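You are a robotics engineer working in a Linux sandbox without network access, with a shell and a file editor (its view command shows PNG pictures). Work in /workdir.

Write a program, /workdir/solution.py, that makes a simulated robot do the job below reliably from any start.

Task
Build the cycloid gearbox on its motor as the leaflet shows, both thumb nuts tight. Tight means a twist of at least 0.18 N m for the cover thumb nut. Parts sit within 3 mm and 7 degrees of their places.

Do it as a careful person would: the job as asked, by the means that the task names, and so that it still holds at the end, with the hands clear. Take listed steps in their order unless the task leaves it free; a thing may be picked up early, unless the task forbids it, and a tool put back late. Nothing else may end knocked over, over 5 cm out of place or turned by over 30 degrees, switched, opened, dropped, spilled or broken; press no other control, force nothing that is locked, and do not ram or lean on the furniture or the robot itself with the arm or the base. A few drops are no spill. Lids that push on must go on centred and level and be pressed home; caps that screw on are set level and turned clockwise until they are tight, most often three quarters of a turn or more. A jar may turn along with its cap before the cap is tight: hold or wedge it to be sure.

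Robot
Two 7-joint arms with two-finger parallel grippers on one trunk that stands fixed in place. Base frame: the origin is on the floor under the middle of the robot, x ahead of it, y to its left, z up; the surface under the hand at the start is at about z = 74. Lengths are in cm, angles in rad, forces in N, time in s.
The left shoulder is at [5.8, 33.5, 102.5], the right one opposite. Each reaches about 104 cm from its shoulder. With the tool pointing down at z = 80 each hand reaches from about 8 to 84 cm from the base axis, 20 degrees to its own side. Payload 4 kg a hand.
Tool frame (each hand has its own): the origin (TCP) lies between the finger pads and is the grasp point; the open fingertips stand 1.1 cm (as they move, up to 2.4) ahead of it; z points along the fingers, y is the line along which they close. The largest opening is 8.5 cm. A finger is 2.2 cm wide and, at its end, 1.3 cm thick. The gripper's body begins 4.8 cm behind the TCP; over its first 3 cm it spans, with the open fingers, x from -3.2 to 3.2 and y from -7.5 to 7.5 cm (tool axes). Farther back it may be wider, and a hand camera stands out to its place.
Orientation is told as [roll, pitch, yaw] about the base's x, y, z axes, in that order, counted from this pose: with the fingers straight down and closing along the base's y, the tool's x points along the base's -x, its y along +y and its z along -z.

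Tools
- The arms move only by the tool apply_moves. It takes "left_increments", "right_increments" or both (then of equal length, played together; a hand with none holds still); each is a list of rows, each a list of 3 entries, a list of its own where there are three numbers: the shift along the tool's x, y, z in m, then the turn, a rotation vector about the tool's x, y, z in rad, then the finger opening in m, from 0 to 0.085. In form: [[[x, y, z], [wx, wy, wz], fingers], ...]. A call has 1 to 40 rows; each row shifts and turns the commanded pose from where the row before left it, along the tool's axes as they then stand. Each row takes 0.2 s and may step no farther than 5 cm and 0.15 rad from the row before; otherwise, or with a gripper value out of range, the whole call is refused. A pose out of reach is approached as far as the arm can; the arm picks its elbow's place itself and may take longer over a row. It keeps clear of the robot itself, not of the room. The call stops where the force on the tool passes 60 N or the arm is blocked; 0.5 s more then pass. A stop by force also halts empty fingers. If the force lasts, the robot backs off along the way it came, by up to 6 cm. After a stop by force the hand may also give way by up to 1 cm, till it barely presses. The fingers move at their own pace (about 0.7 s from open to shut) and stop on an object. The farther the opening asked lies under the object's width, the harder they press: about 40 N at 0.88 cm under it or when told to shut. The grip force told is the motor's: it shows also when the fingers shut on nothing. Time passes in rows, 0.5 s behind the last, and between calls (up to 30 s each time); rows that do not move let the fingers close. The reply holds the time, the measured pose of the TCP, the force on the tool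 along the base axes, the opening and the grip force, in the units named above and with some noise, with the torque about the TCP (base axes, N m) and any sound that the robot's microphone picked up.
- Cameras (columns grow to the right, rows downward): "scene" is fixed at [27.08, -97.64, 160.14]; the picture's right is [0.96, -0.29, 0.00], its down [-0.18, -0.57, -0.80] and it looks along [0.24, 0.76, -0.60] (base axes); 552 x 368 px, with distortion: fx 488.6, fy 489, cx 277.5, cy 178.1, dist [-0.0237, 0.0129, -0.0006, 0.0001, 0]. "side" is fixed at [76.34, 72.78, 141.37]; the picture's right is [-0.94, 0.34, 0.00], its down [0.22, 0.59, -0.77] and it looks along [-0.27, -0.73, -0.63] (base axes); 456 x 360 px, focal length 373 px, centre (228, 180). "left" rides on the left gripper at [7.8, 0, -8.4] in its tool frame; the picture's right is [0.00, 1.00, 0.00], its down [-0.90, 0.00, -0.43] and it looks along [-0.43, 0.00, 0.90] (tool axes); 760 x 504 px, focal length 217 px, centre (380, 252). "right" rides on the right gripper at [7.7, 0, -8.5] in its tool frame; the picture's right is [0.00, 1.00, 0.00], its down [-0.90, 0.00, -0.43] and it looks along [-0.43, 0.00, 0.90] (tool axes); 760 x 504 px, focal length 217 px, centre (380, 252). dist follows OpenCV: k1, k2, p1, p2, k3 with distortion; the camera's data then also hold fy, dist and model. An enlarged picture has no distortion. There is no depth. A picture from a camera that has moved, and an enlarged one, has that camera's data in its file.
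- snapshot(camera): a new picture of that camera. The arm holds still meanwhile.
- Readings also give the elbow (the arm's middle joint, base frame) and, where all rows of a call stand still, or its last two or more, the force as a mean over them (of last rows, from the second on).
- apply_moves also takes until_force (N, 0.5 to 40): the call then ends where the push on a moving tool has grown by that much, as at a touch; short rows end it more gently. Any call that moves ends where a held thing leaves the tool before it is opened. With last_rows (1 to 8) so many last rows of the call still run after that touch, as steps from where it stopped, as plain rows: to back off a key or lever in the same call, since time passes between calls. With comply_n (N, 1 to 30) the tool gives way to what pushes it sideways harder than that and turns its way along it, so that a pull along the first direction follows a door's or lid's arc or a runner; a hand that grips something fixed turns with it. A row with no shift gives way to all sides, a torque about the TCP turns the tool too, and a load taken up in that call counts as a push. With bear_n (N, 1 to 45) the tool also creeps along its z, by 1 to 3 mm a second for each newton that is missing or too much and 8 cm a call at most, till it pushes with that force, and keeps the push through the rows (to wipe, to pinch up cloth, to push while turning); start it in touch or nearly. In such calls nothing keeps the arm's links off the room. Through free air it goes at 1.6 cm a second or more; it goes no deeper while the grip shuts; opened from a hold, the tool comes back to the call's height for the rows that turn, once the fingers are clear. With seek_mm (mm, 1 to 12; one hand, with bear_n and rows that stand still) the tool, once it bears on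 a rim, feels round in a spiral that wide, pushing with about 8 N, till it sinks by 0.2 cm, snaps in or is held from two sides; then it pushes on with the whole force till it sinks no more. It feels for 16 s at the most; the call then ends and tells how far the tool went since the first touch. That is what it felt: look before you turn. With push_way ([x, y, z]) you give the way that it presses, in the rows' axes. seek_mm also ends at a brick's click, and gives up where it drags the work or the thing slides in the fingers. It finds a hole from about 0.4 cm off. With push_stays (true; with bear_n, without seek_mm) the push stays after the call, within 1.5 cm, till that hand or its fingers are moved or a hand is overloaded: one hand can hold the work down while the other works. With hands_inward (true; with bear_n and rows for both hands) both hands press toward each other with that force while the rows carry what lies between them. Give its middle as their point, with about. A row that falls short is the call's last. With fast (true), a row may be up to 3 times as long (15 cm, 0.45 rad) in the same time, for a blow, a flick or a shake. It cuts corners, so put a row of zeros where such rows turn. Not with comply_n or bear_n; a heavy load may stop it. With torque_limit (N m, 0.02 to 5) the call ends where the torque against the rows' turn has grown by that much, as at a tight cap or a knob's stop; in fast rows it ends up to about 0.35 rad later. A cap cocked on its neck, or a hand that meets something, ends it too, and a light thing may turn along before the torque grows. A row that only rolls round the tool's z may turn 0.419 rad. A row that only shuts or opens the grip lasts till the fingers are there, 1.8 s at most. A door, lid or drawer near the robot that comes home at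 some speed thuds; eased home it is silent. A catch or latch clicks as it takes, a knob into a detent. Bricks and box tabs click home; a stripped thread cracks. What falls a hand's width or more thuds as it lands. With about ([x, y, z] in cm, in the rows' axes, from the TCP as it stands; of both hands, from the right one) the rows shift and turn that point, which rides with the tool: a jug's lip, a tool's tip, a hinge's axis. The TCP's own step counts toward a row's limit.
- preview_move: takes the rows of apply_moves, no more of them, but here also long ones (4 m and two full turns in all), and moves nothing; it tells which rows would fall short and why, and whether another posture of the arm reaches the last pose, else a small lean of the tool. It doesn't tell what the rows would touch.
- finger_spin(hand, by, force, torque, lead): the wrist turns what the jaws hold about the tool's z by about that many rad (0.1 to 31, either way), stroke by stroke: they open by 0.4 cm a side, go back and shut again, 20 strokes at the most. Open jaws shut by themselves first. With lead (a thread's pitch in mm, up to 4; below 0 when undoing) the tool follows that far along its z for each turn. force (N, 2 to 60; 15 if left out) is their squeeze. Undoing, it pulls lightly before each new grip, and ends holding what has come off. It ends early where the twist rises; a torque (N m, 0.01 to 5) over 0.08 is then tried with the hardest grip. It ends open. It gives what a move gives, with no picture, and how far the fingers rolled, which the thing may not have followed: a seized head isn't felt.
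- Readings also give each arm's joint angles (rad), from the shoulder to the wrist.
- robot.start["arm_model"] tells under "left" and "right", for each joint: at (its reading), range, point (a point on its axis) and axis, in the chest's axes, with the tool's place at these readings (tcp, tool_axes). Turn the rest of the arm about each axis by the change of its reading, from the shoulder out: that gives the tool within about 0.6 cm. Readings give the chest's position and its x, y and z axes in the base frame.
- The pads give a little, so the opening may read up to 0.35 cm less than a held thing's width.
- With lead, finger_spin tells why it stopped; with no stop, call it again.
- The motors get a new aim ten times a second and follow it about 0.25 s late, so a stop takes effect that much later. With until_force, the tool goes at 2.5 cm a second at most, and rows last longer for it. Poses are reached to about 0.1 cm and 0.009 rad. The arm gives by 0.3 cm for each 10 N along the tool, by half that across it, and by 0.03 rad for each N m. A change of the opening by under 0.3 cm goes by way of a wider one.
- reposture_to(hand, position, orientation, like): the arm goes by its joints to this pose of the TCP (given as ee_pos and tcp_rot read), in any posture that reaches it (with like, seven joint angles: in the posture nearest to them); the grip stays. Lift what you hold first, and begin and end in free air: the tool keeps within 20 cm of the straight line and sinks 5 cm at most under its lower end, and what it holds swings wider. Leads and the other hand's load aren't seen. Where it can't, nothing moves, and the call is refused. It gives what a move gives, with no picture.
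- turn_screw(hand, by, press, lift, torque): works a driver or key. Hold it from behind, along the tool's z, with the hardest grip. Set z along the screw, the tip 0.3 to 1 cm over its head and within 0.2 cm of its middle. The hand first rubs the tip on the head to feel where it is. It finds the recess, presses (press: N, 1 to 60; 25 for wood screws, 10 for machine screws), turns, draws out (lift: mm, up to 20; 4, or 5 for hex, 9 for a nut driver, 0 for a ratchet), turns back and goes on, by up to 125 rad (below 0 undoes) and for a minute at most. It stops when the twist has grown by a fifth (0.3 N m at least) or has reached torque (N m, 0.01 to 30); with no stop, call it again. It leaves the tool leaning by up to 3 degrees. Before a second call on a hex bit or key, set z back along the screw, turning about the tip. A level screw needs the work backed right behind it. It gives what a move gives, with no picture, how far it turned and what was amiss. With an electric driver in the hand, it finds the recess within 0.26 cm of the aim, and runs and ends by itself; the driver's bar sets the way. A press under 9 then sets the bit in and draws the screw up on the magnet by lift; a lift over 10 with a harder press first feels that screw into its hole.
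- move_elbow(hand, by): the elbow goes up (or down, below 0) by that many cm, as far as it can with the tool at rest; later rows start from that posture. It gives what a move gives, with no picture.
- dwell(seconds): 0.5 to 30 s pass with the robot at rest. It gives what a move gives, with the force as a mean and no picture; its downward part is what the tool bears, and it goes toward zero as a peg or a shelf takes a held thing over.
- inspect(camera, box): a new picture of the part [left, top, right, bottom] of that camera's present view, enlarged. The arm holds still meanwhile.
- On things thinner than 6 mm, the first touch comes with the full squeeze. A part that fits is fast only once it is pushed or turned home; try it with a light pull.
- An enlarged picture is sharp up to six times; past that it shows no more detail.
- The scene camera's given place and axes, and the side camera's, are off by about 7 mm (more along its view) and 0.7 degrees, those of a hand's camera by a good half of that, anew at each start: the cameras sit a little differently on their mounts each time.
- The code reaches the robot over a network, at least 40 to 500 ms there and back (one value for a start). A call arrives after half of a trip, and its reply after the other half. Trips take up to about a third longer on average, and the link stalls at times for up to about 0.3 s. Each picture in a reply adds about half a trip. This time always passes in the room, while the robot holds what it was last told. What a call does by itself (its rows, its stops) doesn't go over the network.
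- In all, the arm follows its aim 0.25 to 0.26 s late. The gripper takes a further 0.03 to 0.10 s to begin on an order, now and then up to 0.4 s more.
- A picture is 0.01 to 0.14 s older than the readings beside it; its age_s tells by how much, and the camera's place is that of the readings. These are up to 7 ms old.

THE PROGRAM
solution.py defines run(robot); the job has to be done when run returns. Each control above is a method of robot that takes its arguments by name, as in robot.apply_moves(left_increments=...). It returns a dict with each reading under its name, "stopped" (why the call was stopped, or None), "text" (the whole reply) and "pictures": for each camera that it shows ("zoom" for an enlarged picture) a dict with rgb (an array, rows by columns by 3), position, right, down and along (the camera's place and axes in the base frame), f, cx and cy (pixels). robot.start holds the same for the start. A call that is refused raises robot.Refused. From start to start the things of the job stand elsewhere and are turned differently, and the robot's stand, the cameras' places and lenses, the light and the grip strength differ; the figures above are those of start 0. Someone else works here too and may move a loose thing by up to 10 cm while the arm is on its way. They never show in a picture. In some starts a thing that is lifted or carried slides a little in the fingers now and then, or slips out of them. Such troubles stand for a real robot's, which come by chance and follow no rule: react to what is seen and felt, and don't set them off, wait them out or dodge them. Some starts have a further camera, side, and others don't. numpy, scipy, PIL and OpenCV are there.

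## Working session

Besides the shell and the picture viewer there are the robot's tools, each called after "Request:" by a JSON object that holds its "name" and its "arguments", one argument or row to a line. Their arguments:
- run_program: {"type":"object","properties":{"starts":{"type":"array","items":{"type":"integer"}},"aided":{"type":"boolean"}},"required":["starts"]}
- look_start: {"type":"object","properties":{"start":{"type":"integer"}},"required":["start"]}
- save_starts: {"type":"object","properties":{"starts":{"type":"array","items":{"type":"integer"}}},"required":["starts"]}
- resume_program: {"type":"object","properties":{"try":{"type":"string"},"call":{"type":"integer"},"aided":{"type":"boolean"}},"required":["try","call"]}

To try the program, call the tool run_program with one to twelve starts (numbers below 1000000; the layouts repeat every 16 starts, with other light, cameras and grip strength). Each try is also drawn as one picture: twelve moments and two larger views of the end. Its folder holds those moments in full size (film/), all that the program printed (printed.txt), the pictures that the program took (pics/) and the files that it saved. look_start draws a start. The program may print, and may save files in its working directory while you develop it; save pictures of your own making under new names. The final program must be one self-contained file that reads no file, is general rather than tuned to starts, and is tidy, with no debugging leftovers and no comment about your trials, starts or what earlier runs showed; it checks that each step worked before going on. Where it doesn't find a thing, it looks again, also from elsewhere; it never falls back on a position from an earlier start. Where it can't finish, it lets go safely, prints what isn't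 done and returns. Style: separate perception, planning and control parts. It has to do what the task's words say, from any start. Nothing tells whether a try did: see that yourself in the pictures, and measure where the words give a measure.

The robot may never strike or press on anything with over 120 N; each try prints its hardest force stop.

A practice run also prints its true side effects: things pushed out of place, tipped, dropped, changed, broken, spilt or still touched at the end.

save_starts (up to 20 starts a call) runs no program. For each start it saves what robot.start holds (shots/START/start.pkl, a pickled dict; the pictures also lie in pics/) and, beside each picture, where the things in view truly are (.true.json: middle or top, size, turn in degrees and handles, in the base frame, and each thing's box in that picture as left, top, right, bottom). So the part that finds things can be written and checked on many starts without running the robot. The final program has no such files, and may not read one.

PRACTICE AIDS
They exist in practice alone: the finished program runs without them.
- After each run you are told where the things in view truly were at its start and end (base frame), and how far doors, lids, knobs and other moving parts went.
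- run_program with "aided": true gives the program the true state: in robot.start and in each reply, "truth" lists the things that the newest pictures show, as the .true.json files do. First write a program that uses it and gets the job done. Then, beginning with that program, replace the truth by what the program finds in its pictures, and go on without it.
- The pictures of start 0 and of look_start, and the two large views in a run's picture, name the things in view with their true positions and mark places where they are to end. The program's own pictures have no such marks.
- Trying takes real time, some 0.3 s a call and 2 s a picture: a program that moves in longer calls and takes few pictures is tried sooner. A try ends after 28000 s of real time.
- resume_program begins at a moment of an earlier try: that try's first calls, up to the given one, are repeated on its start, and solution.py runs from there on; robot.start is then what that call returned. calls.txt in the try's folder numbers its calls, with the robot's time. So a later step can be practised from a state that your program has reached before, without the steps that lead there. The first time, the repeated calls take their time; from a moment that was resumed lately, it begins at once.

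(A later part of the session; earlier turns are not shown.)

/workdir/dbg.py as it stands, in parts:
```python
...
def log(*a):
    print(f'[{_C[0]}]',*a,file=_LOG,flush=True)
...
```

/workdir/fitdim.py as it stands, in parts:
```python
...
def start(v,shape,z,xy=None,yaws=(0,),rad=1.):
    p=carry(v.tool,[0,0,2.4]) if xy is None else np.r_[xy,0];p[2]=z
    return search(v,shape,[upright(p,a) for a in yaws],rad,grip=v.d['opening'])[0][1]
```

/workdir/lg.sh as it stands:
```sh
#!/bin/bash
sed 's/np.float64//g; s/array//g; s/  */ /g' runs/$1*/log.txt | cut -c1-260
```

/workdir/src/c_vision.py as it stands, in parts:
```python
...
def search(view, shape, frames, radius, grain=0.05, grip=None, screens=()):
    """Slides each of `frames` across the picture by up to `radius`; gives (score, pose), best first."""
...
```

Request:
{"name": "run_program", "arguments": {
  "starts": [2,3,4,5,6,7,8,9,10,11,12,13],
  "aided": true
}}

```text
start 2: the program ran to its end; ended at 799 s after 362 calls; force stops 0; side effects: none; picture: runs/027_start2/film.png
truly, at the start (base frame, cm): yellow cam middle [80.4, 38.9, 74.6], turned 68.0 degrees; orange lobed disc middle [70.3, 34.2, 74.5], turned 24.0 degrees; green cam middle [50.8, 25.4, 74.6], turned -2.0 degrees; blue lobed disc middle [54.8, 15.2, 74.5], turned -73.0 degrees; ring roller middle [63.3, -17.8, 76.9], turned -87.0 degrees; ring roller middle [63.5, -22.0, 76.9], turned -87.0 degrees; ring roller middle [63.7, -26.2, 76.9], turned -87.0 degrees; ring roller middle [63.9, -30.4, 76.9], turned -87.0 degrees; ring roller middle [68.3, -17.6, 76.9], turned -87.0 degrees; ring roller middle [68.5, -21.8, 76.9], turned -87.0 degrees; ring roller middle [68.7, -26.0, 76.9], turned -87.0 degrees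; ring roller middle [68.9, -30.2, 76.9], turned -87.0 degrees; output flange middle [54.5, 45.1, 76.9], turned -119.0 degrees; ball bearing middle [66.1, 20.2, 74.5], turned 101.0 degrees; gearbox cover middle [74.8, 0.6, 74.9], turned -85.0 degrees; cover thumb nut middle [52.1, 5.3, 74.7], turned 165.0 degrees
truly, at the end (base frame, cm): yellow cam middle [63.4, -1.2, 80.8], turned -89.0 degrees; orange lobed disc middle [63.4, -1.1, 80.9], turned -38.0 degrees; green cam middle [63.4, -0.8, 82.1], turned -95.0 degrees; blue lobed disc middle [63.5, -0.9, 82.1], turned -88.0 degrees; ring roller middle [66.7, -1.0, 81.5], turned -64.0 degrees; ring roller middle [63.4, 2.3, 81.5], turned 161.0 degrees; ring roller middle [61.1, 1.3, 81.5], turned -152.0 degrees; ring roller middle [63.4, -4.3, 81.5], turned -35.0 degrees; ring roller middle [65.7, 1.4, 81.5], turned -101.0 degrees; ring roller middle [52.9, -2.6, 76.3], turned -99.0 degrees; ring roller middle [65.7, -3.3, 81.5], turned -34.0 degrees; ring roller middle [60.1, -1.0, 81.5], turned -74.0 degrees; output flange middle [54.5, 45.1, 76.9], turned -119.0 degrees; ball bearing middle [66.1, 20.2, 74.5], turned 101.0 degrees; gearbox cover middle [74.8, 0.6, 74.9], turned -85.0 degrees; cover thumb nut middle [52.1, 5.3, 74.7], turned 165.0 degrees
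gave up the roller could not be fitted: None

start 3: the program ran to its end; ended at 545 s after 274 calls; force stops 0; side effects: none; picture: runs/027_start3/film.png
truly, at the start (base frame, cm): yellow cam middle [54.3, 41.8, 74.6], turned -121.0 degrees; orange lobed disc middle [90.8, 28.5, 74.5], turned 2.0 degrees; green cam middle [56.8, -7.1, 74.6], turned -89.0 degrees; blue lobed disc middle [51.6, 13.7, 74.5], turned 44.0 degrees; ring roller middle [56.0, -15.5, 76.9], turned -87.0 degrees; ring roller middle [56.2, -19.7, 76.9], turned -87.0 degrees; ring roller middle [56.4, -23.9, 76.9], turned -87.0 degrees; ring roller middle [56.6, -28.1, 76.9], turned -87.0 degrees; ring roller middle [61.0, -15.3, 76.9], turned -87.0 degrees; ring roller middle [61.2, -19.5, 76.9], turned -87.0 degrees; ring roller middle [61.4, -23.7, 76.9], turned -87.0 degrees; ring roller middle [61.6, -27.9, 76.9], turned -87.0 degrees; output flange middle [70.3, 16.5, 76.9], turned -5.0 degrees; ball bearing middle [75.8, -0.2, 74.5], turned 51.0 degrees; gearbox cover middle [77.6, -15.5, 74.9], turned 77.0 degrees; cover thumb nut middle [72.3, 28.3, 74.7], turned -19.0 degrees
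truly, at the end (base frame, cm): yellow cam middle [63.4, 3.8, 80.8], turned -90.0 degrees; orange lobed disc middle [63.3, 3.9, 80.9], turned -38.0 degrees; green cam middle [63.4, 4.2, 82.1], turned -91.0 degrees; blue lobed disc middle [63.4, 4.3, 82.1], turned 64.0 degrees; ring roller middle [66.7, 4.0, 81.5], turned -72.0 degrees; ring roller middle [65.8, 1.6, 81.5], turned -35.0 degrees; ring roller middle [63.4, 0.7, 81.5], turned -72.0 degrees; ring roller middle [60.1, 4.0, 81.5], turned -73.0 degrees; ring roller middle [65.7, 6.3, 81.5], turned -170.0 degrees; ring roller middle [63.4, 7.3, 81.5], turned -125.0 degrees; ring roller middle [61.1, 6.3, 81.5], turned -155.0 degrees; ring roller middle [61.6, -27.9, 76.9], turned -87.0 degrees; output flange middle [70.3, 16.5, 76.9], turned -5.0 degrees; ball bearing middle [75.8, -0.2, 74.5], turned 51.0 degrees; gearbox cover middle [77.6, -15.5, 74.9], turned 77.0 degrees; cover thumb nut middle [72.3, 28.3, 74.7], turned -19.0 degrees
gave up the roller could not be fitted: None

start 4: the program ran to its end; ended at 1921 s after 678 calls; force stops 0; side effects: none; picture: runs/027_start4/film.png
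truly, at the start (base frame, cm): yellow cam middle [73.2, -4.5, 74.6], turned 26.0 degrees; orange lobed disc middle [51.5, -14.8, 74.5], turned -118.0 degrees; green cam middle [69.9, -22.8, 74.6], turned -50.0 degrees; blue lobed disc middle [61.1, 18.8, 74.5], turned 134.0 degrees; ring roller middle [51.5, -23.6, 76.9], turned -89.0 degrees; ring roller middle [51.5, -27.8, 76.9], turned -89.0 degrees; ring roller middle [51.6, -32.0, 76.9], turned -89.0 degrees; ring roller middle [51.7, -36.2, 76.9], turned -89.0 degrees; ring roller middle [56.5, -23.6, 76.9], turned -89.0 degrees; ring roller middle [56.5, -27.8, 76.9], turned -89.0 degrees; ring roller middle [56.6, -32.0, 76.9], turned -89.0 degrees; ring roller middle [56.7, -36.2, 76.9], turned -89.0 degrees; output flange middle [63.7, 3.5, 76.9], turned -47.0 degrees; ball bearing middle [54.8, -0.5, 74.5], turned 8.0 degrees; gearbox cover middle [79.2, -35.3, 74.9], turned 18.0 degrees; cover thumb nut middle [74.0, 27.0, 74.7], turned -35.0 degrees
truly, at the end (base frame, cm): yellow cam middle [63.4, -11.2, 80.8], turned -92.0 degrees; orange lobed disc middle [63.4, -11.1, 80.9], turned -89.0 degrees; green cam middle [63.4, -10.8, 82.1], turned -94.0 degrees; blue lobed disc middle [63.4, -10.7, 82.1], turned 115.0 degrees; ring roller middle [65.7, -8.7, 81.5], turned 115.0 degrees; ring roller middle [63.4, -7.7, 81.5], turned 160.0 degrees; ring roller middle [58.7, -7.2, 77.2], turned 163.0 degrees; ring roller middle [60.1, -11.0, 81.5], turned -111.0 degrees; ring roller middle [66.7, -11.0, 81.5], turned 29.0 degrees; ring roller middle [65.8, -13.3, 81.5], turned -35.0 degrees; ring roller middle [57.8, -14.9, 75.4], turned -170.0 degrees; ring roller middle [61.0, -13.3, 81.5], turned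 -88.0 degrees; output flange middle [63.4, -11.0, 83.6], turned 13.0 degrees; ball bearing middle [63.4, -11.0, 83.9], turned -61.0 degrees; gearbox cover middle [63.4, -11.0, 84.8], turned 90.0 degrees; cover thumb nut middle [63.4, -4.6, 85.4], turned -103.0 degrees

start 5: the program ran to its end; ended at 1619 s after 717 calls; force stops 0; side effects: gb roller6 is still touched; picture: runs/027_start5/film.png
truly, at the start (base frame, cm): yellow cam middle [79.6, 24.3, 74.6], turned -90.0 degrees; orange lobed disc middle [55.3, 16.1, 74.5], turned 106.0 degrees; green cam middle [76.8, 13.6, 74.6], turned 143.0 degrees; blue lobed disc middle [67.2, 14.6, 74.5], turned -59.0 degrees; ring roller middle [61.1, -30.2, 76.9], turned -94.0 degrees; ring roller middle [60.8, -34.4, 76.9], turned -94.0 degrees; ring roller middle [60.5, -38.6, 76.9], turned -94.0 degrees; ring roller middle [60.2, -42.8, 76.9], turned -94.0 degrees; ring roller middle [66.1, -30.6, 76.9], turned -94.0 degrees; ring roller middle [65.8, -34.8, 76.9], turned -94.0 degrees; ring roller middle [65.5, -39.0, 76.9], turned -94.0 degrees; ring roller middle [65.2, -43.1, 76.9], turned -94.0 degrees; output flange middle [58.5, 0.8, 76.9], turned 49.0 degrees; ball bearing middle [71.6, 22.4, 74.5], turned 19.0 degrees; gearbox cover middle [76.6, -8.9, 74.9], turned 67.0 degrees; cover thumb nut middle [73.5, 5.7, 74.7], turned -43.0 degrees
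truly, at the end (base frame, cm): yellow cam middle [63.4, -11.2, 80.8], turned -94.0 degrees; orange lobed disc middle [63.4, -11.3, 81.0], turned 115.0 degrees; green cam middle [63.4, -10.8, 82.1], turned -89.0 degrees; blue lobed disc middle [63.4, -10.8, 82.4], turned -76.0 degrees; ring roller middle [65.8, -8.5, 81.5], turned 105.0 degrees; ring roller middle [52.1, -9.0, 74.5], turned -53.0 degrees; ring roller middle [51.8, -7.8, 74.5], turned -54.0 degrees; ring roller middle [60.1, -42.7, 76.9], turned -93.0 degrees; ring roller middle [66.7, -11.0, 81.5], turned 25.0 degrees; ring roller middle [65.8, -13.3, 81.5], turned -42.0 degrees; ring roller middle [63.5, -8.0, 84.6], turned 153.0 degrees; ring roller middle [65.1, -43.1, 76.9], turned -94.0 degrees; output flange middle [58.5, 0.8, 76.9], turned 49.0 degrees; ball bearing middle [71.6, 22.4, 74.5], turned 19.0 degrees; gearbox cover middle [76.6, -8.9, 74.9], turned 67.0 degrees; cover thumb nut middle [73.5, 5.7, 74.7], turned -43.0 degrees
gave up the roller could not be fitted: the roller does not go in

start 6: the program ran to its end; ended at 1071 s after 508 calls; force stops 0; side effects: none; picture: runs/027_start6/film.png
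truly, at the start (base frame, cm): yellow cam middle [49.3, -6.2, 74.6], turned -84.0 degrees; orange lobed disc middle [67.4, 24.2, 74.5], turned 110.0 degrees; green cam middle [75.1, -9.8, 74.6], turned 122.0 degrees; blue lobed disc middle [56.2, 28.8, 74.5], turned -137.0 degrees; ring roller middle [50.6, -22.4, 76.9], turned -55.0 degrees; ring roller middle [53.0, -25.9, 76.9], turned -55.0 degrees; ring roller middle [55.5, -29.3, 76.9], turned -55.0 degrees; ring roller middle [57.9, -32.7, 76.9], turned -55.0 degrees; ring roller middle [54.7, -19.6, 76.9], turned -55.0 degrees; ring roller middle [57.1, -23.0, 76.9], turned -55.0 degrees; ring roller middle [59.6, -26.4, 76.9], turned -55.0 degrees; ring roller middle [62.0, -29.8, 76.9], turned -55.0 degrees; output flange middle [55.3, 10.6, 76.9], turned -40.0 degrees; ball bearing middle [73.8, 13.3, 74.5], turned 140.0 degrees; gearbox cover middle [74.4, -28.6, 74.9], turned -122.0 degrees; cover thumb nut middle [81.3, -16.0, 74.7], turned -91.0 degrees
truly, at the end (base frame, cm): yellow cam middle [63.4, -11.2, 80.8], turned -87.0 degrees; orange lobed disc middle [63.3, -11.3, 80.9], turned 68.0 degrees; green cam middle [63.4, -10.8, 82.1], turned -84.0 degrees; blue lobed disc middle [63.3, -10.8, 82.1], turned 168.0 degrees; ring roller middle [63.4, -7.7, 81.5], turned -92.0 degrees; ring roller middle [63.4, -14.3, 81.5], turned 36.0 degrees; ring roller middle [53.8, -11.2, 74.5], turned -59.0 degrees; ring roller middle [54.1, -14.3, 74.5], turned 31.0 degrees; ring roller middle [66.7, -11.0, 81.5], turned 111.0 degrees; ring roller middle [65.7, -8.6, 81.5], turned -142.0 degrees; ring roller middle [65.7, -13.3, 81.5], turned 95.0 degrees; ring roller middle [61.1, -8.6, 81.5], turned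 -85.0 degrees; output flange middle [55.3, 10.6, 76.9], turned -40.0 degrees; ball bearing middle [73.8, 13.3, 74.5], turned 140.0 degrees; gearbox cover middle [74.4, -28.6, 74.9], turned -122.0 degrees; cover thumb nut middle [81.3, -16.0, 74.7], turned -91.0 degrees
gave up the roller could not be fitted: None

start 7: the program ran to its end; ended at 1729 s after 615 calls; force stops 0; side effects: none; picture: runs/027_start7/film.png
truly, at the start (base frame, cm): yellow cam middle [57.9, 24.3, 74.6], turned 51.0 degrees; orange lobed disc middle [74.2, 23.8, 74.5], turned -164.0 degrees; green cam middle [66.1, -28.2, 74.6], turned 117.0 degrees; blue lobed disc middle [87.5, 10.4, 74.5], turned 170.0 degrees; ring roller middle [58.5, -39.3, 76.9], turned -63.0 degrees; ring roller middle [60.4, -43.0, 76.9], turned -63.0 degrees; ring roller middle [62.3, -46.8, 76.9], turned -63.0 degrees; ring roller middle [64.2, -50.5, 76.9], turned -63.0 degrees; ring roller middle [63.0, -37.0, 76.9], turned -63.0 degrees; ring roller middle [64.9, -40.8, 76.9], turned -63.0 degrees; ring roller middle [66.8, -44.5, 76.9], turned -63.0 degrees; ring roller middle [68.6, -48.3, 76.9], turned -63.0 degrees; output flange middle [54.7, -21.0, 76.9], turned -92.0 degrees; ball bearing middle [64.6, 14.8, 74.5], turned -2.0 degrees; gearbox cover middle [83.1, -6.6, 74.9], turned 118.0 degrees; cover thumb nut middle [66.3, 4.0, 74.7], turned -86.0 degrees
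truly, at the end (base frame, cm): yellow cam middle [68.4, -16.2, 80.8], turned -92.0 degrees; orange lobed disc middle [68.5, -16.2, 80.9], turned -142.0 degrees; green cam middle [68.4, -15.8, 82.1], turned -95.0 degrees; blue lobed disc middle [68.3, -15.8, 82.1], turned 166.0 degrees; ring roller middle [70.7, -18.4, 81.5], turned 63.0 degrees; ring roller middle [68.4, -12.7, 81.5], turned -109.0 degrees; ring roller middle [66.1, -13.7, 81.5], turned -67.0 degrees; ring roller middle [60.6, -15.6, 74.5], turned 159.0 degrees; ring roller middle [71.7, -16.0, 81.5], turned -20.0 degrees; ring roller middle [70.7, -13.7, 81.5], turned -71.0 degrees; ring roller middle [68.4, -19.3, 81.5], turned 19.0 degrees; ring roller middle [57.6, -19.1, 74.5], turned -32.0 degrees; output flange middle [68.4, -16.0, 83.6], turned -142.0 degrees; ball bearing middle [68.4, -16.0, 83.9], turned -22.0 degrees; gearbox cover middle [68.4, -16.0, 84.8], turned 90.0 degrees; cover thumb nut middle [68.4, -22.4, 85.4], turned -160.0 degrees

start 8: the program ran to its end; ended at 1743 s after 856 calls; force stops 0; side effects: gb roller7 is still touched; picture: runs/027_start8/film.png
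truly, at the start (base frame, cm): yellow cam middle [71.4, -18.4, 74.6], turned -104.0 degrees; orange lobed disc middle [69.3, -9.3, 74.5], turned -42.0 degrees; green cam middle [46.5, -5.8, 74.6], turned 23.0 degrees; blue lobed disc middle [54.6, -4.4, 74.5], turned 56.0 degrees; ring roller middle [48.8, -26.5, 76.9], turned -105.0 degrees; ring roller middle [47.7, -30.5, 76.9], turned -105.0 degrees; ring roller middle [46.6, -34.6, 76.9], turned -105.0 degrees; ring roller middle [45.6, -38.7, 76.9], turned -105.0 degrees; ring roller middle [53.6, -27.8, 76.9], turned -105.0 degrees; ring roller middle [52.6, -31.8, 76.9], turned -105.0 degrees; ring roller middle [51.5, -35.9, 76.9], turned -105.0 degrees; ring roller middle [50.4, -39.9, 76.9], turned -105.0 degrees; output flange middle [62.0, 19.7, 76.9], turned 160.0 degrees; ball bearing middle [69.5, 1.4, 74.5], turned -1.0 degrees; gearbox cover middle [69.6, -39.9, 74.9], turned -132.0 degrees; cover thumb nut middle [46.8, 7.0, 74.7], turned 127.0 degrees
truly, at the end (base frame, cm): yellow cam middle [58.4, -16.2, 80.8], turned -90.0 degrees; orange lobed disc middle [58.3, -16.2, 80.9], turned 16.0 degrees; green cam middle [58.5, -15.8, 82.1], turned -98.0 degrees; blue lobed disc middle [58.6, -15.8, 82.1], turned 18.0 degrees; ring roller middle [60.7, -13.7, 81.5], turned -84.0 degrees; ring roller middle [58.4, -12.7, 81.5], turned 141.0 degrees; ring roller middle [56.1, -13.7, 81.5], turned -174.0 degrees; ring roller middle [45.5, -38.6, 76.9], turned -105.0 degrees; ring roller middle [61.7, -16.0, 81.5], turned 7.0 degrees; ring roller middle [60.8, -18.3, 81.5], turned -38.0 degrees; ring roller middle [58.4, -19.3, 81.5], turned -84.0 degrees; ring roller middle [55.9, -18.5, 82.5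], turned -80.0 degrees; output flange middle [62.0, 19.7, 76.9], turned 160.0 degrees; ball bearing middle [69.5, 1.4, 74.5], turned -1.0 degrees; gearbox cover middle [69.6, -39.9, 74.9], turned -132.0 degrees; cover thumb nut middle [46.8, 7.0, 74.7], turned 127.0 degrees
gave up the roller could not be fitted: the roller does not go in

start 9: the program ran to its end; ended at 1426 s after 651 calls; force stops 0; side effects: none; picture: runs/027_start9/film.png
truly, at the start (base frame, cm): yellow cam middle [71.6, -17.1, 74.6], turned -112.0 degrees; orange lobed disc middle [60.5, 13.7, 74.5], turned 94.0 degrees; green cam middle [80.4, -20.8, 74.6], turned -149.0 degrees; blue lobed disc middle [54.4, 0.8, 74.5], turned 40.0 degrees; ring roller middle [58.3, -26.0, 76.9], turned -77.0 degrees; ring roller middle [59.3, -30.1, 76.9], turned -77.0 degrees; ring roller middle [60.2, -34.1, 76.9], turned -77.0 degrees; ring roller middle [61.2, -38.2, 76.9], turned -77.0 degrees; ring roller middle [63.2, -24.8, 76.9], turned -77.0 degrees; ring roller middle [64.1, -28.9, 76.9], turned -77.0 degrees; ring roller middle [65.1, -33.0, 76.9], turned -77.0 degrees; ring roller middle [66.0, -37.1, 76.9], turned -77.0 degrees; output flange middle [71.1, -2.3, 76.9], turned 139.0 degrees; ball bearing middle [83.3, 19.6, 74.5], turned 81.0 degrees; gearbox cover middle [82.2, -35.1, 74.9], turned -96.0 degrees; cover thumb nut middle [83.8, -10.5, 74.7], turned -172.0 degrees
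truly, at the end (base frame, cm): yellow cam middle [63.4, -11.2, 80.8], turned -103.0 degrees; orange lobed disc middle [63.3, -11.4, 80.9], turned 60.0 degrees; green cam middle [63.4, -10.8, 82.1], turned -90.0 degrees; blue lobed disc middle [63.5, -10.8, 82.1], turned 25.0 degrees; ring roller middle [66.7, -11.0, 81.5], turned 32.0 degrees; ring roller middle [65.7, -13.3, 81.5], turned -22.0 degrees; ring roller middle [59.1, 4.1, 74.5], turned 48.0 degrees; ring roller middle [61.2, -38.3, 76.9], turned -77.0 degrees; ring roller middle [68.6, -24.8, 74.5], turned -66.0 degrees; ring roller middle [65.7, -8.7, 81.5], turned 121.0 degrees; ring roller middle [63.1, 3.6, 74.5], turned 140.0 degrees; ring roller middle [49.9, -2.4, 74.5], turned -157.0 degrees; output flange middle [71.1, -2.3, 76.9], turned 139.0 degrees; ball bearing middle [83.3, 19.6, 74.5], turned 81.0 degrees; gearbox cover middle [82.2, -35.1, 74.9], turned -96.0 degrees; cover thumb nut middle [83.8, -10.5, 74.7], turned -172.0 degrees
gave up the roller could not be fitted: the roller did not come between the fingers

start 10: the program ran to its end; ended at 1511 s after 695 calls; force stops 0; side effects: gb roller6 is still touched; picture: runs/027_start10/film.png
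truly, at the start (base frame, cm): yellow cam middle [61.4, 4.4, 74.6], turned 55.0 degrees; orange lobed disc middle [53.3, 25.5, 74.5], turned -165.0 degrees; green cam middle [75.0, -2.7, 74.6], turned -154.0 degrees; blue lobed disc middle [52.2, 7.7, 74.5], turned -9.0 degrees; ring roller middle [54.2, -26.5, 76.9], turned -103.0 degrees; ring roller middle [53.2, -30.6, 76.9], turned -103.0 degrees; ring roller middle [52.3, -34.7, 76.9], turned -103.0 degrees; ring roller middle [51.4, -38.8, 76.9], turned -103.0 degrees; ring roller middle [59.0, -27.6, 76.9], turned -103.0 degrees; ring roller middle [58.1, -31.7, 76.9], turned -103.0 degrees; ring roller middle [57.2, -35.8, 76.9], turned -103.0 degrees; ring roller middle [56.3, -39.9, 76.9], turned -103.0 degrees; output flange middle [48.4, -6.4, 76.9], turned 14.0 degrees; ball bearing middle [69.8, 14.6, 74.5], turned 39.0 degrees; gearbox cover middle [71.4, -24.8, 74.9], turned 92.0 degrees; cover thumb nut middle [62.0, 36.3, 74.7], turned 4.0 degrees
truly, at the end (base frame, cm): yellow cam middle [58.4, -6.2, 80.8], turned -90.0 degrees; orange lobed disc middle [58.5, -6.2, 80.9], turned 153.0 degrees; green cam middle [58.4, -5.8, 82.1], turned -95.0 degrees; blue lobed disc middle [58.4, -5.8, 82.1], turned -37.0 degrees; ring roller middle [60.7, -3.6, 81.5], turned 96.0 degrees; ring roller middle [58.4, -2.7, 81.5], turned 151.0 degrees; ring roller middle [52.3, -34.7, 76.9], turned -103.0 degrees; ring roller middle [51.4, -38.8, 76.9], turned -103.0 degrees; ring roller middle [61.7, -6.0, 81.5], turned 10.0 degrees; ring roller middle [70.5, -7.8, 74.5], turned -53.0 degrees; ring roller middle [60.2, -8.8, 82.5], turned -124.0 degrees; ring roller middle [56.2, -39.9, 76.9], turned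 -103.0 degrees; output flange middle [48.4, -6.4, 76.9], turned 14.0 degrees; ball bearing middle [69.8, 14.6, 74.5], turned 39.0 degrees; gearbox cover middle [71.4, -24.8, 74.9], turned 92.0 degrees; cover thumb nut middle [62.0, 36.3, 74.7], turned 4.0 degrees
gave up the roller could not be fitted: the roller does not go in

start 11: the program ran to its end; ended at 1500 s after 688 calls; force stops 0; side effects: none; picture: runs/027_start11/film.png
truly, at the start (base frame, cm): yellow cam middle [46.7, 13.4, 74.6], turned 124.0 degrees; orange lobed disc middle [53.7, 14.9, 74.5], turned -179.0 degrees; green cam middle [45.3, -11.8, 74.6], turned -168.0 degrees; blue lobed disc middle [58.9, 29.6, 74.5], turned -157.0 degrees; ring roller middle [54.1, -22.2, 76.9], turned -111.0 degrees; ring roller middle [52.6, -26.1, 76.9], turned -111.0 degrees; ring roller middle [51.1, -30.0, 76.9], turned -111.0 degrees; ring roller middle [49.6, -33.9, 76.9], turned -111.0 degrees; ring roller middle [58.8, -24.0, 76.9], turned -111.0 degrees; ring roller middle [57.3, -27.9, 76.9], turned -111.0 degrees; ring roller middle [55.8, -31.8, 76.9], turned -111.0 degrees; ring roller middle [54.2, -35.7, 76.9], turned -111.0 degrees; output flange middle [67.7, 10.3, 76.9], turned -62.0 degrees; ball bearing middle [68.3, -5.1, 74.5], turned -25.0 degrees; gearbox cover middle [71.2, -32.6, 74.9], turned 122.0 degrees; cover thumb nut middle [76.8, 2.3, 74.7], turned 79.0 degrees
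truly, at the end (base frame, cm): yellow cam middle [58.4, -6.2, 80.8], turned -97.0 degrees; orange lobed disc middle [58.5, -6.2, 80.9], turned 169.0 degrees; green cam middle [58.4, -5.8, 82.1], turned -97.0 degrees; blue lobed disc middle [58.3, -5.8, 82.1], turned 164.0 degrees; ring roller middle [58.7, 8.4, 74.5], turned -7.0 degrees; ring roller middle [61.7, -6.0, 81.5], turned 9.0 degrees; ring roller middle [60.8, -8.3, 81.5], turned -29.0 degrees; ring roller middle [56.1, -3.7, 81.5], turned -136.0 degrees; ring roller middle [60.7, -3.6, 81.5], turned -104.0 degrees; ring roller middle [58.4, -2.7, 81.5], turned 149.0 degrees; ring roller middle [47.8, -2.5, 74.5], turned -65.0 degrees; ring roller middle [58.4, -9.3, 81.5], turned -59.0 degrees; output flange middle [67.7, 10.3, 76.9], turned -62.0 degrees; ball bearing middle [68.3, -5.1, 74.5], turned -25.0 degrees; gearbox cover middle [71.2, -32.6, 74.9], turned 122.0 degrees; cover thumb nut middle [76.8, 2.3, 74.7], turned 79.0 degrees
gave up the roller could not be fitted: None

start 12: the program ran to its end; ended at 245 s after 110 calls; force stops 0; side effects: none; picture: runs/027_start12/film.png
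truly, at the start (base frame, cm): yellow cam middle [64.4, -4.5, 74.6], turned -44.0 degrees; orange lobed disc middle [52.9, -18.1, 74.5], turned -127.0 degrees; green cam middle [56.6, -0.1, 74.6], turned -33.0 degrees; blue lobed disc middle [64.9, 19.2, 74.5], turned -121.0 degrees; ring roller middle [56.9, -29.4, 76.9], turned -96.0 degrees; ring roller middle [56.5, -33.5, 76.9], turned -96.0 degrees; ring roller middle [56.0, -37.7, 76.9], turned -96.0 degrees; ring roller middle [55.6, -41.9, 76.9], turned -96.0 degrees; ring roller middle [61.9, -29.9, 76.9], turned -96.0 degrees; ring roller middle [61.4, -34.0, 76.9], turned -96.0 degrees; ring roller middle [61.0, -38.2, 76.9], turned -96.0 degrees; ring roller middle [60.6, -42.4, 76.9], turned -96.0 degrees; output flange middle [73.6, 16.5, 76.9], turned -108.0 degrees; ball bearing middle [68.8, 2.6, 74.5], turned 88.0 degrees; gearbox cover middle [74.6, -35.1, 74.9], turned -157.0 degrees; cover thumb nut middle [63.1, 30.5, 74.7], turned 92.0 degrees
truly, at the end (base frame, cm): yellow cam middle [64.4, -4.5, 74.6], turned -44.0 degrees; orange lobed disc middle [52.9, -18.1, 74.5], turned -127.0 degrees; green cam middle [56.6, -0.1, 74.6], turned -33.0 degrees; blue lobed disc middle [64.9, 19.2, 74.5], turned -121.0 degrees; ring roller middle [56.9, -29.4, 76.9], turned -96.0 degrees; ring roller middle [56.5, -33.5, 76.9], turned -96.0 degrees; ring roller middle [56.0, -37.7, 76.9], turned -96.0 degrees; ring roller middle [55.6, -41.9, 76.9], turned -96.0 degrees; ring roller middle [61.9, -29.9, 76.9], turned -96.0 degrees; ring roller middle [61.4, -34.0, 76.9], turned -96.0 degrees; ring roller middle [61.0, -38.2, 76.9], turned -96.0 degrees; ring roller middle [60.6, -42.4, 76.9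], turned -96.0 degrees; output flange middle [73.6, 16.5, 76.9], turned -108.0 degrees; ball bearing middle [68.8, 2.6, 74.5], turned 88.0 degrees; gearbox cover middle [74.6, -35.1, 74.9], turned -157.0 degrees; cover thumb nut middle [63.1, 30.5, 74.7], turned 92.0 degrees
gave up the yellow cam could not be fitted: the fingers met something at the yellow cam

start 13: the program ran to its end; ended at 856 s after 387 calls; force stops 0; side effects: none; picture: runs/027_start13/film.png
truly, at the start (base frame, cm): yellow cam middle [53.6, -0.6, 74.6], turned 165.0 degrees; orange lobed disc middle [62.1, 33.3, 74.5], turned -56.0 degrees; green cam middle [75.6, 46.8, 74.6], turned -24.0 degrees; blue lobed disc middle [67.8, 48.0, 74.5], turned 103.0 degrees; ring roller middle [58.1, -16.9, 76.9], turned -93.0 degrees; ring roller middle [57.9, -21.1, 76.9], turned -93.0 degrees; ring roller middle [57.7, -25.3, 76.9], turned -93.0 degrees; ring roller middle [57.5, -29.5, 76.9], turned -93.0 degrees; ring roller middle [63.1, -17.2, 76.9], turned -93.0 degrees; ring roller middle [62.9, -21.4, 76.9], turned -93.0 degrees; ring roller middle [62.7, -25.6, 76.9], turned -93.0 degrees; ring roller middle [62.5, -29.8, 76.9], turned -93.0 degrees; output flange middle [54.0, 45.1, 76.9], turned 110.0 degrees; ball bearing middle [55.4, 15.6, 74.5], turned 93.0 degrees; gearbox cover middle [74.0, -1.3, 74.9], turned 82.0 degrees; cover thumb nut middle [79.1, 18.6, 74.7], turned -29.0 degrees
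truly, at the end (base frame, cm): yellow cam middle [63.4, 3.8, 80.8], turned -87.0 degrees; orange lobed disc middle [63.5, 3.9, 80.9], turned -91.0 degrees; green cam middle [63.4, 4.2, 82.1], turned -94.0 degrees; blue lobed disc middle [63.5, 4.3, 82.1], turned 61.0 degrees; ring roller middle [66.7, 4.0, 81.5], turned -62.0 degrees; ring roller middle [65.7, 1.6, 81.5], turned -48.0 degrees; ring roller middle [61.1, 6.3, 81.5], turned -161.0 degrees; ring roller middle [52.7, 4.6, 76.3], turned -63.0 degrees; ring roller middle [65.8, 6.4, 81.5], turned -127.0 degrees; ring roller middle [63.4, 7.4, 81.5], turned -131.0 degrees; ring roller middle [63.4, 0.7, 81.5], turned -78.0 degrees; ring roller middle [60.1, 4.0, 81.5], turned -77.0 degrees; output flange middle [54.0, 45.1, 76.9], turned 110.0 degrees; ball bearing middle [55.4, 15.6, 74.5], turned 93.0 degrees; gearbox cover middle [74.0, -1.3, 74.9], turned 82.0 degrees; cover thumb nut middle [79.1, 18.6, 74.7], turned -29.0 degrees
gave up the roller could not be fitted: None
```

```bash
cd /workdir; for s in 2 3 4 5 6 7 8 9 10 11 12 13; do echo "--- $s"; ./lg.sh 027_start$s/../027_start$s 2>/dev/null | true; grep -h 'TROUBLE\|STOP\|SOUND\|GAVE\|DONE' runs/027_start$s/log.txt | sed 's/  */ /g' | cut -c1-110 | head -7; done; ls -la --time-style=full-iso runs/027*/log.txt | awk '{print $7,$9}' | cut -c1-8,19-
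```

```text
--- 2
[262] TROUBLE the roller does not go in [65.77 -3.37 88.05] 0.99
[272] TROUBLE the roller is not where it was [50.78 -2.28 84.37] 2.25
[292] TROUBLE the roller is nowhere to be seen [ 70.31 34.8 106.01] 8.47
[362] GAVE UP the roller could not be fitted: None
--- 3
[239] TROUBLE the roller is not where it was [ 56.29 -24.56 84.43] 2.24
[256] TROUBLE the roller is nowhere to be seen [ 71.78 34.44 106.35] 8.54
[274] GAVE UP the roller could not be fitted: None
--- 4
[71] TROUBLE the yellow cam has slipped out of the fingers [56.87 7.36 80.56] 0.78
[73] STOP stopped in row 1 (right hand): the held thing left the tool; the commanded pose is now the measured 
[73] TROUBLE the right hand was stopped: stopped in row 1 (right hand): the held thing left the tool; the comm
[312] TROUBLE the roller does not go in [ 63.4 -14.46 88. ] 1.01
[401] TROUBLE the roller does not go in [60.87 -8.69 88. ] 1.02
[565] STOP stopped in row 6 (right hand): the held thing left the tool; the commanded pose is now the measured
[565] TROUBLE the cover has slipped out of the fingers [ 72. -36.01 81.05] 3.07
--- 5
[128] TROUBLE the green cam is not where it was [55.53 10.48 80.81] 3.38
[223] TROUBLE the blue disc does not go in [ 63.96 -10.33 84.17] 5.67
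[360] TROUBLE the roller does not go in [63.26 -7.54 86. ] 1.01
[419] TROUBLE the roller does not go in [63.32 -7.81 88.61] 0.96
[476] TROUBLE the roller does not go in [63.3 -7.66 88.36] 0.98
[534] TROUBLE the roller does not go in [63.22 -7.64 86.48] 0.96
[548] STOP stopped in row 6 (right hand): the held thing left the tool; the commanded pose is now the measured
--- 6
[336] TROUBLE the roller does not go in [ 60.97 -13.43 88.07] 1.02
[394] TROUBLE the roller does not go in [ 60.97 -13.43 86.48] 1.04
[405] TROUBLE the roller did not come between the fingers [ 53.79 -11.35 80.35] 0.02
[422] TROUBLE the roller is nowhere to be seen [ 70.36 34.69 105.6 ] 8.52
[477] TROUBLE the roller does not go in [ 60.98 -13.72 86.05] 0.96
[488] TROUBLE the roller did not come between the fingers [ 53.8 -11.38 80.37] 0.0
[506] TROUBLE the roller is nowhere to be seen [ 70.16 34.53 105.72] 8.52
--- 7
[336] TROUBLE the roller does not go in [ 66.18 -18.37 85.88] 0.95
[410] TROUBLE the roller does not go in [ 65.23 -15.76 85.98] 0.96
[495] TROUBLE the bearing is not where it was [58.71 7.64 80.78] 4.77
[615] DONE 2505
--- 8
[338] TROUBLE the roller does not go in [ 56.21 -18.56 86.01] 0.94
[395] TROUBLE the roller does not go in [ 56.17 -18.2 86.64] 0.94
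[452] TROUBLE the roller does not go in [ 55.66 -18.62 86.69] 0.97
[509] TROUBLE the roller does not go in [ 56.27 -18.19 85.56] 0.98
[567] TROUBLE the roller does not go in [ 56.17 -18.4 86.55] 0.97
[625] TROUBLE the roller does not go in [ 56.02 -18.59 86.55] 0.95
[682] TROUBLE the roller does not go in [ 56.14 -18.49 86.52] 0.95
--- 9
[217] TROUBLE the roller does not go in [ 66.64 -10.82 88.08] 0.99
[229] TROUBLE the roller is not where it was [ 67.49 -21.06 84.42] 2.24
[247] TROUBLE the roller is nowhere to be seen [ 70.05 34.65 105.95] 8.48
[366] TROUBLE the roller does not go in [63.2 -7.38 87.91] 1.01
[423] TROUBLE the roller does not go in [63.08 -7.74 86.58] 0.99
[480] TROUBLE the roller does not go in [63.09 -7.5 86.48] 1.02
[488] TROUBLE the roller is not where it was [61.59 2.92 84.4 ] 2.26
--- 10
[271] TROUBLE the roller does not go in [60.83 -8.23 88.09] 0.98
[328] TROUBLE the roller does not go in [60.55 -8.26 86.63] 0.98
[385] TROUBLE the roller does not go in [60.73 -8.2 85.56] 0.95
[388] STOP stopped in row 12 (right hand): the held thing left the tool; the commanded pose is now the measure
[388] TROUBLE the roller has slipped out of the fingers [ 68.86 -10.61 82.03] 0.0
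[407] TROUBLE the roller is nowhere to be seen [ 70.28 34.7 105.99] 8.51
[464] TROUBLE the roller does not go in [60.76 -8.38 88.14] 1.0
--- 11
[190] TROUBLE the roller does not go in [61.12 -3.67 85.96] 1.0
[248] TROUBLE the roller does not go in [60.88 -3.57 88.67] 1.0
[304] TROUBLE the roller does not go in [61.05 -3.34 88.55] 1.02
[315] TROUBLE the roller is not where it was [58.19 7.72 84.08] 2.17
[336] TROUBLE the roller is nowhere to be seen [ 69.96 -34.48 105.63] 8.47
[493] TROUBLE the roller does not go in [56.13 -3.52 88.05] 0.99
[553] TROUBLE the roller does not go in [56.39 -3.84 85.64] 0.96
--- 12
[56] TROUBLE the fingers met something at the yellow cam [64.31 -4.41 77.1 ] 3.4
[62] TROUBLE the fingers met something at the yellow cam [64.25 -4.42 77.07] 3.4
[68] TROUBLE the fingers met something at the yellow cam [64.25 -4.44 77.09] 3.4
[74] TROUBLE the fingers met something at the yellow cam [64.16 -4.52 77.07] 3.4
[80] TROUBLE the fingers met something at the yellow cam [64.3 -4.49 77.11] 3.4
[86] TROUBLE the fingers met something at the yellow cam [64.21 -4.39 77.11] 3.4
[92] TROUBLE the fingers met something at the yellow cam [64.25 -4.47 77.1 ] 3.4
--- 13
[53] TROUBLE the yellow cam is not where it was [53.61 -0.36 80.67] 3.35
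[333] TROUBLE the roller does not go in [60.13 4.02 88.07] 0.93
[345] TROUBLE the roller is not where it was [53.87 1.01 84.3 ] 2.19
[368] TROUBLE the roller is nowhere to be seen [ 70.13 -34.56 105.61] 8.45
[387] GAVE UP the roller could not be fitted: None
13:41:30 runs/027_start10/log.txt
13:42:50 runs/027_start11/log.txt
13:08:27 runs/027_start12/log.txt
13:28:26 runs/027_start13/log.txt
13:26:41 runs/027_start2/log.txt
13:19:22 runs/027_start3/log.txt
13:53:04 runs/027_start4/log.txt
13:47:37 runs/027_start5/log.txt
13:31:36 runs/027_start6/log.txt
13:42:57 runs/027_start7/log.txt
13:44:46 runs/027_start8/log.txt
13:44:35 runs/027_start9/log.txt
```

```bash
cd /workdir; cat > lg.sh <<'E'
#!/bin/bash
sed 's/np.float64//g; s/array//g; s/  */ /g' runs/$1/log.txt | cut -c1-260
E
./lg.sh 027_start2 | awk '/== step 4/{p=1} p' | awk '/TROUBLE/{exit} 1' | grep -v 'truth\|plan\|moved' | cut -c1-130 | tail -75
```

```text
[161] == step 4 717
[164] examine 40 roller 0.69 [ 68.317 -17.651 74.519] -0.0
[168] grip 0.98 31.8 [ 0. -0.7 0. ] [0.04 0.008 0.024]
[169] hold 41 0.63 [-0.378 0.169 -0.038 0. -0.079 0. ] 0.98 middle -0.065 abs [-0.933 0.144 5.908]
[169] theld [ 0.23 -0.22 -0.07] tilt 1 4.5
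[172] hold 42 0.50 [ 0.348 -0.036 0.063 0. 0.076 0. ] 0.98 middle -0.065 abs [-0.585 0.108 5.971]
[172] theld [ 0.02 -0.09 -0.09] tilt 5 4.5
[174] tap [0. 0.] [ 0.027 -0.065 -0.038] True [-0.5 -0.5 1.3] [-0.003 0. 0.001]
[177] fitted 43 roller 0.64 [-2.406 2.277 -1. ] 75.0
[177] == step 5 772
[179] examine 44 roller 0.71 [ 63.344 -17.908 74.519] -0.0
[183] grip 0.99 31.9 [ 0. 1.4 -0.2] [-0.036 0.034 0.064]
[184] hold 45 0.62 [-0.363 0.059 -0.037 -0. -0.073 0. ] 0.99 middle -0.065 abs [-0.91 0.121 5.949]
[184] theld [ 0.18 -0.1 -0.07] tilt 1 4.2
[187] hold 46 0.57 [ 0.28 -0.036 0.05 0. 0.079 -0. ] 0.99 middle -0.065 abs [-0.63 0.085 5.999]
[187] theld [ 0.12 -0.13 -0.17] tilt 4 4.4
[189] tap [0. 0.] [ 0.065 0.015 -0.021] True [-1. 0.3 0.3] [ 0.006 -0.001 0.005]
[192] fitted 47 roller 0.62 [ 0.028 3.265 -1. ] 112.5
[192] == step 6 823
[194] examine 48 roller 0.69 [ 63.522 -22.118 74.519] 0.0
[199] grip 1.04 32.0 [ 0.5 1.4 -0.2] [ 0.018 -0.042 0.032]
[200] hold 49 0.63 [-0.528 0.119 0. 0. -0.116 0. ] 1.04 middle -0.065 abs [-0.508 0.089 5.882]
[200] theld [ 0.33 -0.07 -0.1 ] tilt 1 6.6
[203] hold 50 0.40 [ 0.598 -0.114 0.07 -0. 0.109 -0. ] 1.04 middle -0.06 abs [ 0.089 -0.024 5.951]
[203] theld [ 0. 0.05 -0.13] tilt 7 6.4
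[205] tap [0. 0.] [ 0.004 0.006 -0.08 ] True [-0.6 1. 0.9] [ 0.006 0.002 -0.003]
[208] fitted 51 roller 0.48 [-3.299 -0.009 -1. ] -22.5
[208] == step 7 882
[210] examine 52 roller 0.71 [ 68.556 -21.852 74.519] 0.0
[217] grip 0.99 31.7 [-0.4 -0.7 0.1] [-0.066 0.022 0.002]
[218] hold 53 0.66 [-0.481 0.034 0. -0. -0.094 0. ] 0.99 middle -0.065 abs [-0.455 0.098 5.851]
[218] theld [ 0.27 -0.11 -0.09] tilt 1 5.4
[221] hold 54 0.39 [-0.117 -0.056 -0.011 -0. -0.001 0. ] 0.99 middle -0.06 abs [-0.573 0.042 5.84 ]
[221] theld [ 0.38 -0.1 -0.12] tilt 6 0.3
[223] tap [0. 0.] [ 0.179 -0.07 3.063] True [ 0.2 -0.5 0.8] [ 0.002 -0.003 0.005]
[224] tap [0. 0.] [ 0.069 -0.02 3.073] True [ 0.9 -0.5 1.1] [ 0.002 -0.003 0.005]
[225] tap [-0.01 0. ] [0.009 0.04 3.093] True [ 0.6 -0.1 0.2] [ 0.002 -0.003 0.005]
[226] tap [-0.01 -0.02] [-0.001 0.03 3.083] True [ 0.9 -1.5 1.3] [ 0.002 -0.003 0.005]
[227] tap [-0.01 -0.04] [-0.051 -0.03 3.083] True [-0.1 0.2 1.2] [ 0.002 -0.003 0.005]
[228] tap [ 0.01 -0.05] [ 0.015 -0.099 3.033] True [ 0.2 -0.6 2.1] [ 0.004 -0.002 0.005]
[229] tap [ 0.01 -0.03] [ 0.039 -0.03 3.063] True [ 0.9 -0.1 1.6] [ 0.002 -0.003 0.005]
[230] tap [-0.05 0.06] [-0.041 0.09 3.093] True [-0.6 -0.4 1.6] [ 0.002 -0.003 0.005]
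[231] tap [-0.01 -0.03] [ 0.049 -0.03 3.093] True [-0.5 -0.6 -0.3] [ 0.002 -0.003 0.005]
[232] tap [-0.05 0.02] [0.009 0.08 3.093] True [-0.1 -0.2 0.7] [ 0.002 -0.003 0.005]
[233] tap [-0.06 0.02] [-0.021 0.06 3.093] True [-0.5 0.2 0.5] [ 0.002 -0.003 0.005]
[234] tap [-0.02 -0.03] [-0.011 0.01 3.073] True [-0.1 -0.6 1.1] [ 0.002 -0.003 0.005]
[235] tap [-0.02 -0.06] [-0.051 0.01 3.083] True [ 0.4 -0.6 0.2] [ 0.002 -0.003 0.005]
[236] tap [-0.02 -0.07] [-0.031 -0.02 3.073] True [ 0.1 -0.1 0.9] [ 0.002 -0.003 0.005]
[237] tap [-0.02 -0.08] [-0.051 -0.03 3.073] True [-0.3 0.2 2.2] [ 0.002 -0.003 0.005]
[238] tap [0.07 0.05] [0.029 0.1 3.073] True [-0.5 -0.2 0.4] [ 0.002 -0.003 0.005]
[239] tap [ 0.07 -0.1 ] [ 0.069 -0.08 3.053] True [-0.1 -0.8 0.9] [ 0.002 -0.003 0.005]
[240] tap [0.08 0.04] [ 0.079 -0.02 3.073] True [0.2 0.4 0.5] [ 0.002 -0.003 0.005]
[241] tap [-0.03 -0.09] [ 0.049 -0.05 3.053] True [-0.5 0.3 1.7] [ 0.002 -0.003 0.005]
[242] tap [-0.1 0.06] [-0.111 0.16 3.133] True [-0.1 -0.5 1. ] [ 0.002 -0.003 0.005]
[243] tap [0.05 0.03] [0.059 0.08 3.083] True [0. 0. 1.6] [ 0.002 -0.003 0.005]
[244] tap [0.05 0.02] [0.099 0.07 3.083] True [ 0.7 -0.9 0.1] [ 0.002 -0.003 0.005]
[245] tap [0.05 0.02] [0.029 0.14 3.103] True [-0.1 0.3 1.8] [ 0.002 -0.003 0.005]
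[246] tap [0.05 0.02] [0.029 0.1 3.093] True [0.8 0.1 1.3] [ 0.002 -0.003 0.005]
[247] tap [0.05 0.02] [ 0.099 -0.03 3.053] True [ 0.7 -1. 1.2] [ 0.002 -0.003 0.005]
[248] tap [0.05 0.02] [0.079 0.06 3.083] True [0.4 0.2 0.6] [ 0.002 -0.003 0.005]
[249] tap [0.04 0.02] [0.079 0.1 3.093] True [ 0.2 -0.5 1.6] [ 0.002 -0.003 0.005]
[250] tap [0.04 0.02] [0.069 0.1 3.093] True [ 0.2 -0.3 0. ] [ 0.002 -0.003 0.005]
[251] tap [0.04 0.02] [-0.031 0.07 3.093] True [ 0.7 -0.5 1.2] [ 0.002 -0.003 0.005]
[252] tap [0.04 0.02] [0.009 0.04 3.073] True [0.1 0.1 0.4] [ 0.002 -0.003 0.005]
[253] tap [0.05 0.02] [-0.011 0.08 3.093] True [-0.2 0. 0.8] [ 0.002 -0.003 0.005]
[254] tap [0.05 0.02] [0.079 0.07 3.073] True [ 0.8 -0.9 1.5] [ 0.002 -0.003 0.005]
[255] tap [0.05 0.02] [0.069 0.05 3.073] True [-0.1 0.6 1.2] [ 0.002 -0.003 0.005]
[256] tap [0.04 0.01] [0.069 0.05 3.073] True [-0.4 -0.7 1.2] [ 0.002 -0.003 0.005]
[257] tap [0.03 0.01] [0.039 0.04 3.073] True [ 0.6 -0.2 0.3] [ 0.002 -0.003 0.005]
[258] tap [0.03 0. ] [0.049 0.02 3.073] True [ 0.6 -0.2 1.2] [ 0.002 -0.003 0.005]
[259] tap [ 0.02 -0.01] [ 0.049 -0.01 3.083] True [ 0.3 -0.9 0.9] [ 0.002 -0.003 0.005]
[260] tap [ 0.01 -0.01] [-0.035 0.031 3.073] True [ 0.3 -0.6 1.2] [ 0.004 -0.002 0.005]
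[261] tap [ 0.01 -0.01] [0.029 0.11 3.093] True [ 0.9 -0.1 0.9] [ 0.002 -0.003 0.005]
[262] tap [ 0.01 -0.01] [0.029 0.05 3.063] True [-0.1 -0.1 1.3] [ 0.002 -0.003 0.005]
```

```bash
cd /workdir; cat > an1.py <<'E'
import re,sys,glob,numpy as np
def vec(s): return np.array(s.split(),float)
for f in sorted(glob.glob(f'runs/{sys.argv[1]}*/log.txt'),key=lambda f:int(re.search(r'start(\d+)',f)[1])):
    kind=None;n=0;out=[]
    L=open(f).read().split('\n')
    for i,l in enumerate(L):
        m=re.search(r'examine \d+ (\D+) \d',l)
        if m: kind=m[1]
        if '] grip' in l: n=0;g=l.split()[3]
        m=re.search(r'hold (\d+) ([\d.]+) \[(.*?)\]',l)
        if m:
            n+=1;d=vec(m[3]);t=re.search(r'theld \[(.*?)\] tilt (\d+) ([\d.]+)',L[i+1])
            tv=vec(t[1]) if t else np.full(3,np.nan)
            if kind!='roller' and n>1 and (np.abs(d[:3]).max()>.12 or not np.abs(tv).max()<.2 or int(t[2])>1): out.append(f'{kind[:6]} v{m[1]} s{m[2]} d{np.round(d[[0,1,4,5]],2)} t{tv} tilt {t and t[2]}')
    print(f.split('/')[1],'grip',g)
    for o in out: print('    ',o)
E
python3 an1.py 027
```

```text
027_start2 grip 32.2
027_start3 grip 36.9
027_start4 grip 21.1
     yellow v31 s0.76 d[-0.04  0.21 -0.    0.01] t[ 0.2  -0.06 -0.08] tilt 0
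     cover v106 s0.61 d[ 0.04 -0.13  0.   -0.  ] t[ 0.09  0.04 -0.03] tilt 0
     thumb  v114 s0.72 d[-0.04  0.06  0.    0.  ] t[nan nan nan] tilt None
027_start5 grip 34.0
     orange v30 s0.73 d[0.   0.02 0.   0.  ] t[-0.02  0.2  -0.07] tilt 0
     green  v38 s0.72 d[-0.04 -0.06  0.   -0.03] t[ 0.01  0.1  -0.21] tilt 0
     blue d v43 s0.54 d[-0.67  0.05 -0.   -0.01] t[ 0.56  0.17 -0.74] tilt 0
     blue d v47 s0.78 d[ 0.   -0.01  0.   -0.  ] t[-0.09  0.25 -0.06] tilt 0
027_start6 grip 36.2
     green  v35 s0.69 d[0.18 0.2  0.   0.04] t[ 0.12 -0.12 -0.08] tilt 0
027_start7 grip 23.2
     yellow v26 s0.77 d[ 0.14 -0.07 -0.   -0.  ] t[-0.05  0.02 -0.16] tilt 0
     green  v36 s0.73 d[ 0.08 -0.16 -0.    0.01] t[ 0.06  0.08 -0.07] tilt 0
     blue d v41 s0.78 d[-0.05 -0.02 -0.   -0.  ] t[-0.11 -0.21 -0.04] tilt 0
     thumb  v109 s0.72 d[-0.04 -0.01  0.   -0.  ] t[nan nan nan] tilt None
027_start8 grip 43.3
     green  v33 s0.72 d[ 0.04 -0.14  0.   -0.02] t[ 0.    0.1  -0.04] tilt 0
027_start9 grip 23.2
     green  v35 s0.76 d[0.09 0.12 0.   0.  ] t[-0.01  0.   -0.13] tilt 0
027_start10 grip 31.6
     yellow v26 s0.75 d[ 0.14 -0.15  0.    0.  ] t[-0.02  0.01 -0.1 ] tilt 1
     blue d v39 s0.78 d[-0.05 -0.04 -0.   -0.  ] t[ 0.02  0.26 -0.08] tilt 0
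027_start11 grip 42.4
     green  v33 s0.73 d[-0.12  0.05  0.    0.  ] t[ 0.13 -0.14 -0.06] tilt 0
027_start12 grip 42.4
027_start13 grip 20.1
     yellow v28 s0.74 d[-0.22  0.01  0.    0.  ] t[ 0.25 -0.02 -0.21] tilt 0
```

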